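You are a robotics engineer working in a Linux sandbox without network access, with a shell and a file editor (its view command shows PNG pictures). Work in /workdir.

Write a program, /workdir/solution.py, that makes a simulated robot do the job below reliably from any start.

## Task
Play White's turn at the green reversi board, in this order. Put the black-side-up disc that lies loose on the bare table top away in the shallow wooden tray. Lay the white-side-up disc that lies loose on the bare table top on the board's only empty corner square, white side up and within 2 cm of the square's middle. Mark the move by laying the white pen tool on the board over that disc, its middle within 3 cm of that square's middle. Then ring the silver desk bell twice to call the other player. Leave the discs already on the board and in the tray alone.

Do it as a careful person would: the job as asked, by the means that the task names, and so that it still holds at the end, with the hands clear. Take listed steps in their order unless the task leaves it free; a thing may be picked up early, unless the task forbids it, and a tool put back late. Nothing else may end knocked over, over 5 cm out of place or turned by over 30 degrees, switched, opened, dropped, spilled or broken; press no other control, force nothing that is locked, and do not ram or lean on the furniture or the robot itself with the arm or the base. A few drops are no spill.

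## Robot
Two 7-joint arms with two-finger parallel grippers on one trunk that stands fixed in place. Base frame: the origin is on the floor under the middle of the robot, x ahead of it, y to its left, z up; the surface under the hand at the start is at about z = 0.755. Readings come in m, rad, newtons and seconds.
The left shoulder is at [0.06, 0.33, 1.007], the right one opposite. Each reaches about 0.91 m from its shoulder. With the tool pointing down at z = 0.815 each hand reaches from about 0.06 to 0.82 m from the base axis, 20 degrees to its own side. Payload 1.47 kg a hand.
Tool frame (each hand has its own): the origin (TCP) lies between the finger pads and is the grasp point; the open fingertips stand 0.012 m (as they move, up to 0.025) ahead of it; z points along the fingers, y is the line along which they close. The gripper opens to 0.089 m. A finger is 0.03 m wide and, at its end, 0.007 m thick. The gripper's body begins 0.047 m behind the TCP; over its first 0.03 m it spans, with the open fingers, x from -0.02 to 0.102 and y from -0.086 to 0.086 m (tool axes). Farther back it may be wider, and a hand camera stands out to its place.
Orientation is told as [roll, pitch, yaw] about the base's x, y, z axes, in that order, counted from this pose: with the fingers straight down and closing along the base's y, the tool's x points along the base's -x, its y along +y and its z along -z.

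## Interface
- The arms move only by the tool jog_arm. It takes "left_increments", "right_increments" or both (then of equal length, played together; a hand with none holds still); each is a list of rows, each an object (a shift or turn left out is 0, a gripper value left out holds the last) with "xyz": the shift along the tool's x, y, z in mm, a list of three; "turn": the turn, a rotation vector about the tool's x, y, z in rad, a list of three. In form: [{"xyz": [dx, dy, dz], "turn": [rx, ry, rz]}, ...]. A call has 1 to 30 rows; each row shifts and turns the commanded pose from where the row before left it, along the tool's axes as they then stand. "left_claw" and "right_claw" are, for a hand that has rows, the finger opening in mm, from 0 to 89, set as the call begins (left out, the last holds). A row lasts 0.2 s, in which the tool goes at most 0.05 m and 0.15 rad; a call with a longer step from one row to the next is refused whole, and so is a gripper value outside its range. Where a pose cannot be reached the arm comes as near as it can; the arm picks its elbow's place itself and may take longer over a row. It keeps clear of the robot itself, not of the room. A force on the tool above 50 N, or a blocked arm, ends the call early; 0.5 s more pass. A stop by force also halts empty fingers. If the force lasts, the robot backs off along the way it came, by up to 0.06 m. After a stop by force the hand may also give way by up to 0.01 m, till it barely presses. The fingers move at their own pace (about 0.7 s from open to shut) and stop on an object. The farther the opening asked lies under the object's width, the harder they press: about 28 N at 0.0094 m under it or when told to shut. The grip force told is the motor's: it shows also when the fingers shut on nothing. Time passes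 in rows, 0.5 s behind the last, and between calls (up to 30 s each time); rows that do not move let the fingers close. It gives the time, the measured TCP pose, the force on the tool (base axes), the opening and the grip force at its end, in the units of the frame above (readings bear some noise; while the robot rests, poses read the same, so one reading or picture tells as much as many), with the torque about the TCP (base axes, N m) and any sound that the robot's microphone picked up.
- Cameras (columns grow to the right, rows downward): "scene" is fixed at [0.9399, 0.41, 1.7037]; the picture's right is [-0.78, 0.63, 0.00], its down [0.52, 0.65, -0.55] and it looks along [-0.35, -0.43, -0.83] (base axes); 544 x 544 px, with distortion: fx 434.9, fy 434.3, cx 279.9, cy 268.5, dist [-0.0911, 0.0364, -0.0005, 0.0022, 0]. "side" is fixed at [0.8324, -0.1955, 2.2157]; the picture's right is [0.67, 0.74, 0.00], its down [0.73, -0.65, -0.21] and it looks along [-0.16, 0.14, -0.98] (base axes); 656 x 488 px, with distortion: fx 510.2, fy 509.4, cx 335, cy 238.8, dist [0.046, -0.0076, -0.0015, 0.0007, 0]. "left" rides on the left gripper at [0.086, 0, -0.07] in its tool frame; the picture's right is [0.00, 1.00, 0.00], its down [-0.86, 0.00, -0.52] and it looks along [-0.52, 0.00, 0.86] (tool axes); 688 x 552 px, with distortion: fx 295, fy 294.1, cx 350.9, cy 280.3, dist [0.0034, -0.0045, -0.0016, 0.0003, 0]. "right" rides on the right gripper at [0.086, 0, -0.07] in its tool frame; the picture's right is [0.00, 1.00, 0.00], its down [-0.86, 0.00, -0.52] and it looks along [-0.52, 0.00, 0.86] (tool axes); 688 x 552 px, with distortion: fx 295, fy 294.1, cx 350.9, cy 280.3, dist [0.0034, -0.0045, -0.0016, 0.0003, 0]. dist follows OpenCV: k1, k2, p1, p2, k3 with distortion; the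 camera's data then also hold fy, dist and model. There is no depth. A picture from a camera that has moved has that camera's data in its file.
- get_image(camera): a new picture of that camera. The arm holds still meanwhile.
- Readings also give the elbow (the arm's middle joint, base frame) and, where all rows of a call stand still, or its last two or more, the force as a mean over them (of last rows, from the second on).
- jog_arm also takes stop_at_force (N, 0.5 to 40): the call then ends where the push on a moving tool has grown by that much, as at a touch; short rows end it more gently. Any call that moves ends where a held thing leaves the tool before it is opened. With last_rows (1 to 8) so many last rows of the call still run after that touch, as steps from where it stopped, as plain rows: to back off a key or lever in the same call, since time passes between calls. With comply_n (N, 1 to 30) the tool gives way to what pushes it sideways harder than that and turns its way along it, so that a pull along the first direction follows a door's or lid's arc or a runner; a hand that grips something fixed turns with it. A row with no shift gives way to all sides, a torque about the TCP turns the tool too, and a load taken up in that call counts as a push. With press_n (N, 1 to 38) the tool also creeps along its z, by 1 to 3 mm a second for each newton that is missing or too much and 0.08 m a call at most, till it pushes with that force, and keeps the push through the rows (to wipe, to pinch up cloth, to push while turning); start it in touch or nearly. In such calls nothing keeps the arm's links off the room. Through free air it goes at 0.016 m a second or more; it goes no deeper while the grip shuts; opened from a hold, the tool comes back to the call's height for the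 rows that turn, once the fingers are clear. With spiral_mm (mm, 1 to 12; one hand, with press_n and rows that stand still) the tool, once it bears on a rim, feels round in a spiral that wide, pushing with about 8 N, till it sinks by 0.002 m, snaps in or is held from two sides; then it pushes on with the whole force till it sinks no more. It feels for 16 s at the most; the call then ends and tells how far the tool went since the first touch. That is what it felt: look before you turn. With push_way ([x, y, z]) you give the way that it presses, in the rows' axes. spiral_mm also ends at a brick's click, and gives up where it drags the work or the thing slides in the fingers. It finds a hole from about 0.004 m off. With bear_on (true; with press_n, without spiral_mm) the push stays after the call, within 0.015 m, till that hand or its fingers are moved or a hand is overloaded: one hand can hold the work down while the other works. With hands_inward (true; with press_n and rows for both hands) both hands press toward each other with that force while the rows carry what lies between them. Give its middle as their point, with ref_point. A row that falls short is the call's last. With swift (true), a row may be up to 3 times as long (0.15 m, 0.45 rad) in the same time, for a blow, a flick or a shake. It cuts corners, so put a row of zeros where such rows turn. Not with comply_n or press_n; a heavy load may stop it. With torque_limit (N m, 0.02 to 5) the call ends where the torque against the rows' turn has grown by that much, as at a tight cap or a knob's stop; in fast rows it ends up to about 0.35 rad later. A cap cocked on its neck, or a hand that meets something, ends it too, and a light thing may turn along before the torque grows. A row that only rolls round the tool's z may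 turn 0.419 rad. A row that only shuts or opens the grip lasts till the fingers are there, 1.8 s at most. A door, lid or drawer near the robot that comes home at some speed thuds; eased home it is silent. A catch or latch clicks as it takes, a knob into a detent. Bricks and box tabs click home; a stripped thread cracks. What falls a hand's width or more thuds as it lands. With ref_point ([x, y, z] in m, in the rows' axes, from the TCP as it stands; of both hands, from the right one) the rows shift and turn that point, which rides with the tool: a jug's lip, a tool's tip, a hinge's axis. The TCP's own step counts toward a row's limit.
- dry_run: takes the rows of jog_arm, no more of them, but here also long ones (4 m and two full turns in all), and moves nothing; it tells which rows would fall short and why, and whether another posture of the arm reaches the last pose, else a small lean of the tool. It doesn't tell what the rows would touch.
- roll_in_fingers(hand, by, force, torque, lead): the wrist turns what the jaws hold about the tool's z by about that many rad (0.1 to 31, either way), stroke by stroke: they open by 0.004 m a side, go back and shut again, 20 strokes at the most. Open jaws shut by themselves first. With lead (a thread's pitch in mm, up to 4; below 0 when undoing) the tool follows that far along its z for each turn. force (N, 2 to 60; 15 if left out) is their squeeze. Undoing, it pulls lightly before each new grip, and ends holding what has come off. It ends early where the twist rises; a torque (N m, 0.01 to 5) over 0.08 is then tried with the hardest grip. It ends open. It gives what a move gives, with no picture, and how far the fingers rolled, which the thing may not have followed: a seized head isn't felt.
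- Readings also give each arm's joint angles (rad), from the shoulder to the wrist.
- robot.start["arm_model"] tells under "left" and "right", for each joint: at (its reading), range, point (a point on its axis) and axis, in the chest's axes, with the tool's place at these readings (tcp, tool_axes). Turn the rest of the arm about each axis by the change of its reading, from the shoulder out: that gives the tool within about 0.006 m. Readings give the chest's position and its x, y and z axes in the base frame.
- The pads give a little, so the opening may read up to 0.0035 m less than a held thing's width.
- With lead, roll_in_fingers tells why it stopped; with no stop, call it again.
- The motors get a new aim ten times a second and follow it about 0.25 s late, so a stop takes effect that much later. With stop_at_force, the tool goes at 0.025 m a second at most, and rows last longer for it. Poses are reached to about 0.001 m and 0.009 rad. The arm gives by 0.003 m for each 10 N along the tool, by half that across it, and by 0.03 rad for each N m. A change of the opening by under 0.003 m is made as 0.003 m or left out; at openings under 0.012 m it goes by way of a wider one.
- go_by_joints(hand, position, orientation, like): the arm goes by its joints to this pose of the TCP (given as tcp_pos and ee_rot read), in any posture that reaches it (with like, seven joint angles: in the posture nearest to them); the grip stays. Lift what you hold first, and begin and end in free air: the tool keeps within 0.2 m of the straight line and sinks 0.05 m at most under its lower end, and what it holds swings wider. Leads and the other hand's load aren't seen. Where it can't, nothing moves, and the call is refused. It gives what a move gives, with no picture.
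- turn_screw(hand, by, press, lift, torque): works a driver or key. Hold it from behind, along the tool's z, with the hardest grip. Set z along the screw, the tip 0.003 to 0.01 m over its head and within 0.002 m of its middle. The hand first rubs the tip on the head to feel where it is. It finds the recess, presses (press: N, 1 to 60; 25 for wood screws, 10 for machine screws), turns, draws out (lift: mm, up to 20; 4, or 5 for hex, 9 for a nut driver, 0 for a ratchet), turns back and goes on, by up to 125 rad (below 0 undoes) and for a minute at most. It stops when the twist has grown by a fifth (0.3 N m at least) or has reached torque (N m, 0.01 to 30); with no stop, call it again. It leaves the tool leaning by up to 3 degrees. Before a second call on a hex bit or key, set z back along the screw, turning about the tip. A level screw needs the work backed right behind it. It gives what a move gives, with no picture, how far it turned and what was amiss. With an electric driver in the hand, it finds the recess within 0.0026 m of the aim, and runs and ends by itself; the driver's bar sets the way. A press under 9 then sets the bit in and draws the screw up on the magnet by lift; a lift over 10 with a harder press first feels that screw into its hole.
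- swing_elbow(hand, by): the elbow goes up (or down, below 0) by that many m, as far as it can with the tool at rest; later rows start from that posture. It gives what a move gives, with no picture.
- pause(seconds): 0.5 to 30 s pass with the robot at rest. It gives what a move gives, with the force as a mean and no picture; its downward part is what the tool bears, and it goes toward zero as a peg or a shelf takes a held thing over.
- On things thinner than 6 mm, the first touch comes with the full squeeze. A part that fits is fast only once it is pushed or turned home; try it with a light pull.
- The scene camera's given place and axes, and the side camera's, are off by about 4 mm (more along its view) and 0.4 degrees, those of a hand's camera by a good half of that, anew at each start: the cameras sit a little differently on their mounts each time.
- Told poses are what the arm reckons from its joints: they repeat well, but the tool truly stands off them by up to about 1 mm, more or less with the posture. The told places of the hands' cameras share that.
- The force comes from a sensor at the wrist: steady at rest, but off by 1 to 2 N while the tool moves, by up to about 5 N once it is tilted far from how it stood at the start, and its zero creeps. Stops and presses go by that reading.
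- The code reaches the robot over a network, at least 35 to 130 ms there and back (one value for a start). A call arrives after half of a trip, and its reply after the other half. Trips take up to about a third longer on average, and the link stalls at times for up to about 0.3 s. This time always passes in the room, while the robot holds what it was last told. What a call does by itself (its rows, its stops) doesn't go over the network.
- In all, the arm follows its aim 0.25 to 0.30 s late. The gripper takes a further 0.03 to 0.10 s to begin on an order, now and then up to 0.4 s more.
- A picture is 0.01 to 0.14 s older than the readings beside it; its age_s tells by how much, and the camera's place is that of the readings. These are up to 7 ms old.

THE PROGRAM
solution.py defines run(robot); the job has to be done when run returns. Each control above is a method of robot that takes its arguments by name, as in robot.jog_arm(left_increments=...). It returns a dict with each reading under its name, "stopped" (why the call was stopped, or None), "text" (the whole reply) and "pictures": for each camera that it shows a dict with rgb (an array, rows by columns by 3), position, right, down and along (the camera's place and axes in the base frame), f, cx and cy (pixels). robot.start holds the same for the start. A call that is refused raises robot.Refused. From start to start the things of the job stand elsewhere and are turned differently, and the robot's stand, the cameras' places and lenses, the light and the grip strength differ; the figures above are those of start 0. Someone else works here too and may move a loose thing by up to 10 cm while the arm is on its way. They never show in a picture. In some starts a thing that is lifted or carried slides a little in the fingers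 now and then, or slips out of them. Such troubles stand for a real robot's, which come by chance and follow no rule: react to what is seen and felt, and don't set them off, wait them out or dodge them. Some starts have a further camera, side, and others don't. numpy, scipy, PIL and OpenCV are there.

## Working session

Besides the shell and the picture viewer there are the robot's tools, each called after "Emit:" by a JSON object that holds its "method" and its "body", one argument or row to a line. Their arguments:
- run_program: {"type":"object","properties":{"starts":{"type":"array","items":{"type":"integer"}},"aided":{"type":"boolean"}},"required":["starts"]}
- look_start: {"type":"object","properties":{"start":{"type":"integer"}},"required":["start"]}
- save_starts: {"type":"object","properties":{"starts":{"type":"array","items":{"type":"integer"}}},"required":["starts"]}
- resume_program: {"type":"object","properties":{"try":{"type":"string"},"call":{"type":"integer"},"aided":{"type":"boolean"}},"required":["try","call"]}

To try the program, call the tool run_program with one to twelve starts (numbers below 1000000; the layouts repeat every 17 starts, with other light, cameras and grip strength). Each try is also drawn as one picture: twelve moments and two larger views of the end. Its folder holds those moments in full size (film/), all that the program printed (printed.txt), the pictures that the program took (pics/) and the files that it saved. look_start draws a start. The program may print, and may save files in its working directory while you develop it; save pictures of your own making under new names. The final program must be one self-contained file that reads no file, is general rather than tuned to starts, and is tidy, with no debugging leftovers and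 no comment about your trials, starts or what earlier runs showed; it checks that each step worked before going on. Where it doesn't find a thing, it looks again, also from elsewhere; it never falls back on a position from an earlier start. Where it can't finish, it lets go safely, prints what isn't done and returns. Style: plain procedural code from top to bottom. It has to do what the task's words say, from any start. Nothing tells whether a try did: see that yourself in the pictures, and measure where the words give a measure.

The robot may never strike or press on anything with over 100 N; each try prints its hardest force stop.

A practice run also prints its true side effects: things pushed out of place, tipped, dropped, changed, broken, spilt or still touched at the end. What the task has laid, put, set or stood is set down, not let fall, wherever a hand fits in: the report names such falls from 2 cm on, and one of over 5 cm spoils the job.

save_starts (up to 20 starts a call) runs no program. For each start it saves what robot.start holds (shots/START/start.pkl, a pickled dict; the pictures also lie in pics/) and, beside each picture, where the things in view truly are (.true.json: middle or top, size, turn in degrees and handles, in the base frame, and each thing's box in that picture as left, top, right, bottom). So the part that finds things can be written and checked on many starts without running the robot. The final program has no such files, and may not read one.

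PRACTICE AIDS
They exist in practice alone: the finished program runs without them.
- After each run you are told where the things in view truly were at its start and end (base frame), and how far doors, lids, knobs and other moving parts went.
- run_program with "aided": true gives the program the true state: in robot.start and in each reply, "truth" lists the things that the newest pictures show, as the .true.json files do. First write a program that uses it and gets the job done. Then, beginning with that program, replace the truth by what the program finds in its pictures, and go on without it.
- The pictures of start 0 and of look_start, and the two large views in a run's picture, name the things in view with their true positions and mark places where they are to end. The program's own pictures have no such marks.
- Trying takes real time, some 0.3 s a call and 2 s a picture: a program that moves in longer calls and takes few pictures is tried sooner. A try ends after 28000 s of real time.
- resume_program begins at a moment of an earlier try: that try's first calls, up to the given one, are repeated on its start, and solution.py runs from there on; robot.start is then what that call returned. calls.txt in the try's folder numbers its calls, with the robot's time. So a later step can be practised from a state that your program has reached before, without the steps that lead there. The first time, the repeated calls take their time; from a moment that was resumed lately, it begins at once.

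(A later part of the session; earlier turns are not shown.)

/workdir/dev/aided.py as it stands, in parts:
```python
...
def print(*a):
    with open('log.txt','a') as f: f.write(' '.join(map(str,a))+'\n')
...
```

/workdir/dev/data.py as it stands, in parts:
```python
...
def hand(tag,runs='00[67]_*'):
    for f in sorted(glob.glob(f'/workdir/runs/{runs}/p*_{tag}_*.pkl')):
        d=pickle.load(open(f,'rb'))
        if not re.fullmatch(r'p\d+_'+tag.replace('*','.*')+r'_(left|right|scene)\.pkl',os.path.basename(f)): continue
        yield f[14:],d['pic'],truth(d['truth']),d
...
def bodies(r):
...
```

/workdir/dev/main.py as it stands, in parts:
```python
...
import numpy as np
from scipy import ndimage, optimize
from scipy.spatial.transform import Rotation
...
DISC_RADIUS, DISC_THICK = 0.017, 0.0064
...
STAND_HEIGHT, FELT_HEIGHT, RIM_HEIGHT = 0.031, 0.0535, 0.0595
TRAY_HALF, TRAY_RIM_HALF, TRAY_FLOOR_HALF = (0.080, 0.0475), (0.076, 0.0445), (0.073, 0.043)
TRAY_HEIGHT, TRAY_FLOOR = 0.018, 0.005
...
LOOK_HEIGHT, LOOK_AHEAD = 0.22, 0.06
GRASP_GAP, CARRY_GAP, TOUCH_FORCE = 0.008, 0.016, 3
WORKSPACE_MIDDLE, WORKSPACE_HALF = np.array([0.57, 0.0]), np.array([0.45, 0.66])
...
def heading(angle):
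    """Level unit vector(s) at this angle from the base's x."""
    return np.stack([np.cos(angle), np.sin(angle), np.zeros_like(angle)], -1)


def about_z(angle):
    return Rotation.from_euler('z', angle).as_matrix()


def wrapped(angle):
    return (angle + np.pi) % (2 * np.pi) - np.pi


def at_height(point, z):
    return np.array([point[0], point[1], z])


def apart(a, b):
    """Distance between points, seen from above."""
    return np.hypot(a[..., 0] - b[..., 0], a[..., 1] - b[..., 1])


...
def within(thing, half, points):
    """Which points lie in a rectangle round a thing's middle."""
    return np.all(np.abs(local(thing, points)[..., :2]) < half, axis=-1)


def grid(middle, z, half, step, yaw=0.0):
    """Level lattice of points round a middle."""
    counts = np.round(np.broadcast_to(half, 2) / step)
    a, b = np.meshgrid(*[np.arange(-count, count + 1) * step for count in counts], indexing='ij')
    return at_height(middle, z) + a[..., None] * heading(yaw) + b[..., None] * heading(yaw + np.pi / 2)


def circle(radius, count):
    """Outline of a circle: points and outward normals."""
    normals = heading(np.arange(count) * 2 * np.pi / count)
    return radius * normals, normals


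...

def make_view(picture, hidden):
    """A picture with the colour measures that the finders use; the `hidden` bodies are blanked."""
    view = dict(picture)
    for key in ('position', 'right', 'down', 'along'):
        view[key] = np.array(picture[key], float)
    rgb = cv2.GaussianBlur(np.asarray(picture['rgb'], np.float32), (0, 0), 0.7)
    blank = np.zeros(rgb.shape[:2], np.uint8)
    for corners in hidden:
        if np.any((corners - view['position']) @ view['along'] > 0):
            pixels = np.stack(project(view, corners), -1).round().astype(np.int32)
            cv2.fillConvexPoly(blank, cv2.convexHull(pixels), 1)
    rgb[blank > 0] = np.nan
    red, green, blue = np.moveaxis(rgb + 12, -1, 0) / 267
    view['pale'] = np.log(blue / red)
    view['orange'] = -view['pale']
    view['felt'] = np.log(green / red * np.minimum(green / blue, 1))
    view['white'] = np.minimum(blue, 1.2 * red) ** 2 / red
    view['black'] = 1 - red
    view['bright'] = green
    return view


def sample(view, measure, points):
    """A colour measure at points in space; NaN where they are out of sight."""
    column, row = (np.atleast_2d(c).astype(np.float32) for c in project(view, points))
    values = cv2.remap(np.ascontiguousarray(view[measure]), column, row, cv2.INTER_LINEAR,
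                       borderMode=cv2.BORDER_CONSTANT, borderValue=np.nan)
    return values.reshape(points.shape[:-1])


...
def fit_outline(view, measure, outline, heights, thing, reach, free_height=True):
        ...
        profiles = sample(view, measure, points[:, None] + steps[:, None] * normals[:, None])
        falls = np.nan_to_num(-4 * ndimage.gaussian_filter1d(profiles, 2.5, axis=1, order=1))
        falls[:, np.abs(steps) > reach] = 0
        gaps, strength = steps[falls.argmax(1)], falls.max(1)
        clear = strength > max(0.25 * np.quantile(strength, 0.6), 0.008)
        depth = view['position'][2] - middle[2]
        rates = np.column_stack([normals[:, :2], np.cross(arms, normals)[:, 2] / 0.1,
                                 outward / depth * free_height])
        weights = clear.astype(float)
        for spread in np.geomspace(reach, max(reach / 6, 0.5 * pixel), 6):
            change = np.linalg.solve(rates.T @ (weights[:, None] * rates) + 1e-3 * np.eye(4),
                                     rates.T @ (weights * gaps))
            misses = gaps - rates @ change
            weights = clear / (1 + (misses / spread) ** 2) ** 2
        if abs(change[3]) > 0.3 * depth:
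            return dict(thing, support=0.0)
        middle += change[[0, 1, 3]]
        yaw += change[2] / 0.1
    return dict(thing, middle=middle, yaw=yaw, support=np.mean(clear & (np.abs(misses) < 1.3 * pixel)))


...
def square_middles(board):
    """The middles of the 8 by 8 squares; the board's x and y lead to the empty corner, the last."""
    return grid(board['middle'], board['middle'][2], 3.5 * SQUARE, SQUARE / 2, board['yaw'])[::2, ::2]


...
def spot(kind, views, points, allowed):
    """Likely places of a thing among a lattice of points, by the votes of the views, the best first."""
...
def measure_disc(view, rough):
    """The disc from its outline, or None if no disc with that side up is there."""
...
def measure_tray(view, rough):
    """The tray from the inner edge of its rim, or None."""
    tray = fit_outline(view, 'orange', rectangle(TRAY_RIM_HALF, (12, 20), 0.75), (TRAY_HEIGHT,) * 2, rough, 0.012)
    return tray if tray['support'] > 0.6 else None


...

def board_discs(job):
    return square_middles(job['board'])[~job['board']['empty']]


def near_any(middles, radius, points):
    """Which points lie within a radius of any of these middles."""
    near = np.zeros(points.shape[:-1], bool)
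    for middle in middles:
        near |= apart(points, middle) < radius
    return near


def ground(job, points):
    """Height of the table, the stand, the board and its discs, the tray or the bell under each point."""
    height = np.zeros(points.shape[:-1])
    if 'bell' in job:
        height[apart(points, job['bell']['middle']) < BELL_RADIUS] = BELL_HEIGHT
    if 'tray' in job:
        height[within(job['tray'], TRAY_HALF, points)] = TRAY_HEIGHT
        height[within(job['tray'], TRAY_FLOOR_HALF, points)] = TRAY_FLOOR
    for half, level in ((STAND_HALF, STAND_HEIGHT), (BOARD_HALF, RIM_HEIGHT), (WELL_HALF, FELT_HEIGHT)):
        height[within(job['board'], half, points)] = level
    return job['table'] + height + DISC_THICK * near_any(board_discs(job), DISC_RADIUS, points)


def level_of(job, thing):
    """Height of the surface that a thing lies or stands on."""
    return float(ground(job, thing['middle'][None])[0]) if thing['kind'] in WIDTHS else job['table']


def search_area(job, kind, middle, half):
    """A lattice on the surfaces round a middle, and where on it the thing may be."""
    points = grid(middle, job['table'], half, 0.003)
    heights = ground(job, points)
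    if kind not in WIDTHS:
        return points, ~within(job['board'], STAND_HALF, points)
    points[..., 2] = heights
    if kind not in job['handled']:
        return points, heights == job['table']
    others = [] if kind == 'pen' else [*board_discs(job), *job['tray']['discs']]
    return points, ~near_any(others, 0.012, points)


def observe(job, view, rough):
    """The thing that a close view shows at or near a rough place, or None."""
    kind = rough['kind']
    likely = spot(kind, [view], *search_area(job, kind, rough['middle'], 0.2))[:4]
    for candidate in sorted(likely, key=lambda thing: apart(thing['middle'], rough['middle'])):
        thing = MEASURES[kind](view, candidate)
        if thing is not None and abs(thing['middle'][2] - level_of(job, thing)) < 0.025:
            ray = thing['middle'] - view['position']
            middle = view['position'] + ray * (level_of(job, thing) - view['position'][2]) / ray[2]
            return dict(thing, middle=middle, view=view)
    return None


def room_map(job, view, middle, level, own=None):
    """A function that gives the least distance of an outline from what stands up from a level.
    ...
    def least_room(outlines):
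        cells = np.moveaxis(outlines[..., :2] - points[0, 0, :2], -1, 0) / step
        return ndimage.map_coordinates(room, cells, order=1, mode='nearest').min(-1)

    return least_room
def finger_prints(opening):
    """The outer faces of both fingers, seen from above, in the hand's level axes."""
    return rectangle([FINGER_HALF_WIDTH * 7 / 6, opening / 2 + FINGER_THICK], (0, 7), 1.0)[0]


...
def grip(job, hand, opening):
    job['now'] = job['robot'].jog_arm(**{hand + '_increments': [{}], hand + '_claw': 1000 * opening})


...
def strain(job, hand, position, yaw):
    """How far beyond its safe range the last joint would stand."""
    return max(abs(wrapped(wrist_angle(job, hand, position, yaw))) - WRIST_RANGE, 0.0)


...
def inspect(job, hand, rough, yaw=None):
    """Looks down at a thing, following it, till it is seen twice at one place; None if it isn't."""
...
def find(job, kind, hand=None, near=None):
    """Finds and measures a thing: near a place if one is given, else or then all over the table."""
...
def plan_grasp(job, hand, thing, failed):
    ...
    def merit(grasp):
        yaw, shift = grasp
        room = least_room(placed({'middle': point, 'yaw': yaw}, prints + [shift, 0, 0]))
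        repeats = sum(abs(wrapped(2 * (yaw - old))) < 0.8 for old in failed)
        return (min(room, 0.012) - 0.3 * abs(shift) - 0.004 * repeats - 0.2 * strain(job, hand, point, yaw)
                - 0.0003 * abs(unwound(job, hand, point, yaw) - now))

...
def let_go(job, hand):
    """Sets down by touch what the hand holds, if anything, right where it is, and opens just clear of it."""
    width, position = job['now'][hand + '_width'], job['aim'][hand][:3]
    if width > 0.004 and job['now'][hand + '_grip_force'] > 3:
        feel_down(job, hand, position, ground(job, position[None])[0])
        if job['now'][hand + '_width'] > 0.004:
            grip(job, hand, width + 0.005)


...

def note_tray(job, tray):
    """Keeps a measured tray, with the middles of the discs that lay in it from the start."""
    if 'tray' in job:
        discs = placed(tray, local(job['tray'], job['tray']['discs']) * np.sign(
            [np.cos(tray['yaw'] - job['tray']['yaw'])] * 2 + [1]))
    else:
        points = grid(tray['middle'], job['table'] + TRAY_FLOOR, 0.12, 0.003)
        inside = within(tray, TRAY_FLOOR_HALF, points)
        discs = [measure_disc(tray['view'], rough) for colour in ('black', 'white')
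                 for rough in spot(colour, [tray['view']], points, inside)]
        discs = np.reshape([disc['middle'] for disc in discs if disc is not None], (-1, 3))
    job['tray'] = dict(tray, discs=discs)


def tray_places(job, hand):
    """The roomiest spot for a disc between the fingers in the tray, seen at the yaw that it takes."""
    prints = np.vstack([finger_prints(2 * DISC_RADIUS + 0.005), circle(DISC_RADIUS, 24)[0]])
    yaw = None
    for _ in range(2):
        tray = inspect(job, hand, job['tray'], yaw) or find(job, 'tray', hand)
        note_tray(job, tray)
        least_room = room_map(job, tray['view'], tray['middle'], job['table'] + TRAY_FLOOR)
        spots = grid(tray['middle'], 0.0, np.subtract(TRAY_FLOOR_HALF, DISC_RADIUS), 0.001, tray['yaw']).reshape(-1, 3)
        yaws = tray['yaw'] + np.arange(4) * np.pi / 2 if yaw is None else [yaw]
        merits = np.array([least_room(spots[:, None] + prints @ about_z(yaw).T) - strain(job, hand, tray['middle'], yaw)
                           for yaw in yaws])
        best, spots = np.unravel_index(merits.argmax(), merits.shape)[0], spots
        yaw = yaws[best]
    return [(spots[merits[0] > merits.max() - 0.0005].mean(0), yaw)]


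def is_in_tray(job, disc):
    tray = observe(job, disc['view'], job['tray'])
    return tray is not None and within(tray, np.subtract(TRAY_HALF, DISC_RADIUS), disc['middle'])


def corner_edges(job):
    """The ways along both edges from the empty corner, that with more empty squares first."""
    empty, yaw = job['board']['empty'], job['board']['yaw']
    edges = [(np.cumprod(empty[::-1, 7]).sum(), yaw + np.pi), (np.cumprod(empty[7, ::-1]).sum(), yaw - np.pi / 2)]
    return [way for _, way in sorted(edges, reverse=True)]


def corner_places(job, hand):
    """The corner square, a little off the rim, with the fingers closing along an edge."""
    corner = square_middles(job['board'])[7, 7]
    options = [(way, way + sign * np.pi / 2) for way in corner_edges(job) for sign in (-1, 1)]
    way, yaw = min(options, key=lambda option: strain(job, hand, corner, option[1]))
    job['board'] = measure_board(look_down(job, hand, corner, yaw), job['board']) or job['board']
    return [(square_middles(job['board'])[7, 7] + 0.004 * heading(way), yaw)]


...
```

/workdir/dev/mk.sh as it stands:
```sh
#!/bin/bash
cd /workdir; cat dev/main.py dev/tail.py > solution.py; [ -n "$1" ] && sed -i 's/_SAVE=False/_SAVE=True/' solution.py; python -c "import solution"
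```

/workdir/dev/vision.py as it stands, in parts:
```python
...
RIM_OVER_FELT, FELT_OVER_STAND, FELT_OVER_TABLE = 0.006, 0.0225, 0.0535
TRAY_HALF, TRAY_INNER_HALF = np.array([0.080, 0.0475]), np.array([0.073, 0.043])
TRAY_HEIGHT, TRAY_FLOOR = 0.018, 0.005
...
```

View /workdir/runs/011_start5/film.png

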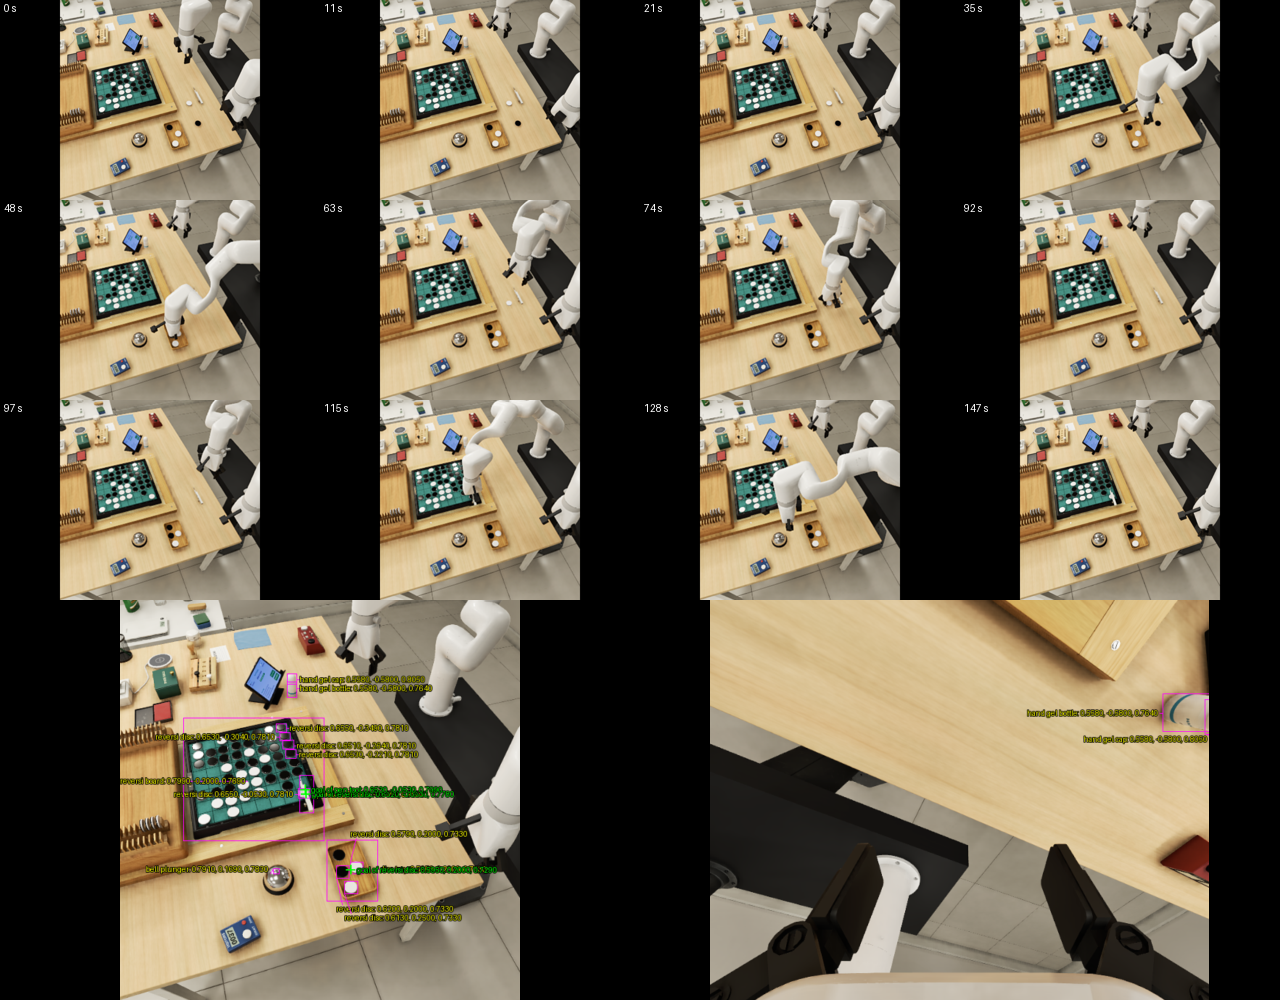

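```bash
cd /workdir; cat > dev/t2.py <<'E'
import sys,time; sys.path.insert(0,'/workdir/dev')
from data import *; from main import *; import geo
import matplotlib; matplotlib.use('Agg')
E
python -c "import matplotlib" 2>&1 | tail -1
cat > dev/t2.py <<'E'
import sys,time; sys.path.insert(0,'/workdir/dev')
from data import *; from main import *; import geo
np.set_printoptions(suppress=True,linewidth=220,precision=2)
for f,p,t,d in hand('x','011_*'):
    if d['cam']!='left' or apart(p['position'],t['tray'])>0.075: continue
    v=make_view(p,bodies(d['reading']))
    w=measure_disc(v,{'kind':'white','middle':t['tray']+[-0.016,0,0],'yaw':0.})
    if w is None: continue
    ray=w['middle']-v['position']; m=v['position']+ray*(0.7294-v['position'][2])/ray[2]; err=m-t['tray']-[-0.016,0,0]; err[2]=0
    c=at_height(t['tray']+err,0.7244+.018); out=[]
    for ax,lo in((0,.036),(1,.068)):
        for sg in(-1,1):
            s=np.arange(lo,lo+.018,.00025); lat=np.linspace(-.03,.03,21)
            P=c+sg*s[None,:,None]*np.eye(3)[ax]+lat[:,None,None]*np.eye(3)[1-ax]
            g=-ndimage.gaussian_filter1d(np.nanmedian(sample(v,'orange',P),0),2,order=1)
            pk=[i for i in np.argsort(-g) if 0<i<len(g)-1 and g[i]>=g[i-1] and g[i]>=g[i+1]][:2]
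            out.append(' '.join(f'{s[i]*1000:.1f}({g[i]*400:.0f})' for i in pk))
    tr=measure_tray(v,{'kind':'tray','middle':at_height(t['tray'],.7244),'yaw':np.pi/2})
    ray=tr['middle']-v['position']; m=v['position']+ray*(0.7244-v['position'][2])/ray[2]
    print(f[4:18],(p['position']-t['tray'])[:2].round(2),' | '.join(out),((m-t['tray']-err)*1000)[:2],round(tr['support'],2),round(tr['middle'][2]-w['middle'][2]+.005,4))
E
python dev/t2.py
```

```text
ModuleNotFoundError: No module named 'matplotlib'
start0/p16_x_l [ 0.05 -0.02] 42.5(9) 48.3(9) | 43.5(31) 48.3(4) | 76.0(18) 80.3(8) | 76.0(15) 80.0(7) [ 0.31 -0.09] 0.92 0.0001
start0/p17_x_l [ 0.06 -0.01] 42.5(9) 48.3(8) | 43.5(42) 48.8(5) | 76.0(18) 80.3(8) | 76.0(14) 80.0(6) [ 0.08 -0.27] 0.77 0.0002
start0/p24_x_l [ 0.06 -0.01] 42.2(9) 48.3(8) | 43.5(39) 48.8(4) | 76.0(16) 80.0(8) | 75.8(15) 80.0(7) [ 0.05 -0.16] 0.77 0.0003
start0/p25_x_l [0.06 0.  ] 42.2(11) 48.0(8) | 43.5(43) 48.5(4) | 76.0(18) 80.0(8) | 75.8(17) 80.0(7) [ 0.16 -0.06] 0.83 0.0
start5/p16_x_l [ 0.06 -0.01] 42.5(10) 47.8(9) | 43.3(38) 48.3(6) | 75.5(21) 79.8(8) | 75.3(14) 80.3(7) [-0.05 -0.12] 0.8 0.0002
start5/p17_x_l [ 0.06 -0.01] 42.2(10) 47.8(9) | 43.3(37) 48.5(6) | 75.3(21) 79.8(8) | 75.5(14) 80.3(7) [ 0.13 -0.37] 0.86 -0.0008
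start5/p24_x_l [ 0.06 -0.01] 42.2(10) 47.8(9) | 43.5(39) 48.5(6) | 75.5(22) 80.0(8) | 75.5(14) 80.5(7) [ 0.17 -0.12] 0.83 0.0004
start5/p25_x_l [0.06 0.  ] 42.5(12) 47.8(10) | 43.3(40) 48.0(7) | 75.5(21) 79.3(9) | 75.3(14) 79.8(8) [ 0.17 -0.08] 1.0 -0.0001
start7/p19_x_l [ 0.06 -0.02] 42.0(9) 47.8(8) | 43.0(36) 48.0(5) | 75.3(18) 79.3(8) | 74.8(14) 79.3(6) [ 0.16 -0.29] 0.91 -0.0006
start7/p20_x_l [ 0.05 -0.02] 42.2(9) 47.8(8) | 43.0(37) 48.0(5) | 75.3(18) 79.5(8) | 75.0(13) 79.5(6) [ 0.07 -0.2 ] 0.86 -0.0001
start7/p27_x_l [ 0.05 -0.02] 42.2(9) 48.0(8) | 43.0(36) 48.0(5) | 75.5(17) 79.5(8) | 74.8(14) 79.5(6) [-0.02 -0.21] 0.86 -0.0003
start7/p28_x_l [ 0.06 -0.  ] 42.5(9) 47.8(7) | 43.0(37) 48.0(6) | 75.3(19) 79.3(8) | 75.0(14) 79.5(7) [ 0.19 -0.3 ] 0.97 0.0
```

```bash
cd /workdir; python - <<'E'
s=open('dev/main.py').read()
def rep(a,b):
    global s
    assert s.count(a)==1,(s.count(a),a)
    s=s.replace(a,b)
rep("TRAY_HALF, TRAY_RIM_HALF, TRAY_FLOOR_HALF = (0.080, 0.0475), (0.076, 0.0445), (0.073, 0.043)",
    "TRAY_HALF, TRAY_INNER_HALF = np.array([0.080, 0.0475]), np.array([0.0755, 0.043])")
s=s.replace('TRAY_RIM_HALF','TRAY_INNER_HALF').replace('TRAY_FLOOR_HALF','TRAY_INNER_HALF')
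rep("        weights = clear.astype(float)\n","        weights = trust = clear * strength / (strength.mean() + 1e-9)\n")
rep("weights = clear / (1 +","weights = trust / (1 +")
rep('''def board_discs(job):
    return square_middles(job['board'])[~job['board']['empty']]
''','''def resting_discs(job):
    """Middles of the discs that are to stay where they are, on the board and in the tray."""
    return [*square_middles(job['board'])[~job['board']['empty']], *job.get('tray', {}).get('discs', [])]
''')
rep("near_any(board_discs(job), DISC_RADIUS, points)","near_any(resting_discs(job), DISC_RADIUS, points)")
rep('''"""Height of the table, the stand, the board and its discs, the tray or the bell under each point."""''','''"""Height of the table, the stand, the board, the tray, their discs or the bell under each point."""''')
rep('''    others = [] if kind == 'pen' else [*board_discs(job), *job['tray']['discs']]
    return points, ~near_any(others, 0.012, points)''','''    return points, ~near_any([] if kind == 'pen' else resting_discs(job), 0.012, points)''')
rep('''        return ndimage.map_coordinates(room, cells, order=1, mode='nearest').min(-1)
''','''        gaps = ndimage.map_coordinates(room, cells, order=1, mode='nearest')
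        return -0.0015 * special.logsumexp(-gaps / 0.0015, axis=-1)
''')
rep("from scipy import ndimage, optimize","from scipy import ndimage, optimize, special")
rep("min(room, 0.012)","min(room, 0.01)")
i=s.index("def note_tray"); j=s.index("def corner_edges")
s=s[:i]+'''def note_tray(job, tray):
    """Keeps a measured tray, with the middles of the discs that lie in it."""
    points = grid(tray['middle'], job['table'] + TRAY_FLOOR, 0.12, 0.003)
    inside = within(tray, TRAY_HALF - DISC_RADIUS, points)
    discs = [measure_disc(tray['view'], rough)
             for colour in ('black', 'white') for rough in spot(colour, [tray['view']], points, inside)]
    job['tray'] = dict(tray, discs=[on_level(tray['view'], disc['middle'], job['table'] + TRAY_FLOOR)
                                    for disc in discs if disc is not None])


def roomiest_spot(job, hand, yaws):
    """The spot in the tray, and which of these yaws, with most room for a disc between the fingers."""
    tray = job['tray']
    least_room = room_map(job, tray['view'], tray['middle'], job['table'] + TRAY_FLOOR)
    prints = np.vstack([finger_prints(2 * DISC_RADIUS + RELEASE), circle(DISC_RADIUS, 24)[0]])
    spots = grid(tray['middle'], 0.0, TRAY_INNER_HALF - DISC_RADIUS, 0.0005, tray['yaw']).reshape(-1, 3)
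    merits = np.array([least_room(spots[:, None] + prints @ about_z(yaw).T)
                       - 0.2 * strain(job, hand, tray['middle'], yaw)
                       - 0.0003 * abs(wrapped(yaw - job['aim'][hand][5])) for yaw in yaws])
    which, where = np.unravel_index(merits.argmax(), merits.shape)
    return spots[where], yaws[which]


def tray_places(job, hand):
    """A free spot in the tray, measured at the hand's yaw for it, so that the camera's offset cancels."""
    _, yaw = roomiest_spot(job, hand, job['tray']['yaw'] + np.arange(4) * np.pi / 2)
    tray = inspect(job, hand, job['tray'], yaw)
    if tray is not None:
        note_tray(job, tray)
        return [roomiest_spot(job, hand, [yaw])]
    note_tray(job, find(job, 'tray', hand))
    return [roomiest_spot(job, hand, job['tray']['yaw'] + np.arange(4) * np.pi / 2)]


def is_in_tray(job, disc):
    tray = observe(job, disc['view'], job['tray'])
    return tray is not None and within(tray, TRAY_HALF - DISC_RADIUS, disc['middle'])


'''+s[j:]
rep('''            ray = thing['middle'] - view['position']
            middle = view['position'] + ray * (level_of(job, thing) - view['position'][2]) / ray[2]
            return dict(thing, middle=middle, view=view)
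''','''            return dict(thing, middle=on_level(view, thing['middle'], level_of(job, thing)), view=view)
''')
rep('''def make_view(''','''def on_level(view, point, z):
    """Where the line of sight through a point meets the level z."""
    ray = point - view['position']
    return at_height(view['position'] + ray * (z - view['position'][2]) / ray[2], z)


def make_view(''')
rep("GRASP_GAP, CARRY_GAP, TOUCH_FORCE = 0.008, 0.016, 3","GRASP_GAP, CARRY_GAP, RELEASE, TOUCH_FORCE = 0.008, 0.016, 0.005, 3")
rep("grip(job, hand, width + 0.005)","grip(job, hand, width + RELEASE)")
rep("[7, 7] + 0.004 * heading(way)","[7, 7] + 0.006 * heading(way)")
open('dev/main.py','w').write(s)
E
dev/mk.sh save
cat > dev/sm.py <<'E'
import sys,glob,re,json,numpy as np
for f in sorted(glob.glob(f'/workdir/runs/{sys.argv[1]}_*/log.txt'),key=lambda f:int(re.search(r'start(\d+)',f)[1])):
    L=open(f).read().split('\n'); ev=[]; T={}; sup={}
    for l in L:
        w=l.split()
        if len(w)<2: continue
        if w[1]=='TRUTH':
            p=np.array(json.loads(l[l.index('['):l.index(']')+1])); 
            if w[2] in T and w[2] not in('black','white','pen'): ev.append(f'{w[0]} MOVED {w[2]} {np.round(p-T[w[2]],3)}')
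            T[w[2]]=p
            if w[-1] not in('0','1','None'): ev.append(f'{w[0]} tilt {w[2]} {w[-1]}')
        elif l.endswith(('-> False','-> None')) and w[1]!='spot_board': ev.append(f"{w[0]} {w[1]} {(re.search(r'black|white|pen|tray|bell|board',l[15:]) or [''])[0]}")
        elif w[1]=='jog' and 'stopped' in l and 'force on the tool changed' not in l: ev.append(w[0]+' '+l[l.index('stopped'):][-45:])
        elif w[1]=='observe':
            m=re.search(r'-> <(\w+) .* s=([\d.]+)',l); sup[m[1]]=min(sup.get(m[1],1),float(m[2]))
    q=max(abs(float(m)) for m in re.findall(r'q7 (\S+)',' '.join(L)))
    res=' '.join(f"{k}{np.round((T[k]-T[r])[:2]*1000).astype(int).tolist()}" for k,r in(('black','tray'),('white','square'),('pen','square'))) if T else ''
    print(f.split('/')[3],L[-2].split()[0],res,'q7',q,'clicks',sum('click' in l for l in L),'sup',[v for v in sup.values()]); ev and print('     ','; '.join(ev)[:700])
E
python dev/sm.py 011
```

```text
011_start0 139.4 black[24, 1] white[4, -1] pen[4, 5] q7 2.73 clicks 2 sup [0.59, 0.77, 0.85, 1, 0.81]
011_start5 146.9 black[25, 0] white[2, 0] pen[3, 7] q7 2.274 clicks 2 sup [1, 0.72, 0.88, 1, 0.71]
011_start7 150.6 black[24, -1] white[7, 0] pen[6, 6] q7 2.538 clicks 2 sup [0.56, 0.88, 0.85, 1, 0.81]
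      14.1 observe bell; 19.5 observe bell; 47.5 still_there black; 47.5 pick_up black; 51.6 observe tray; 51.6 is_in_tray black
```

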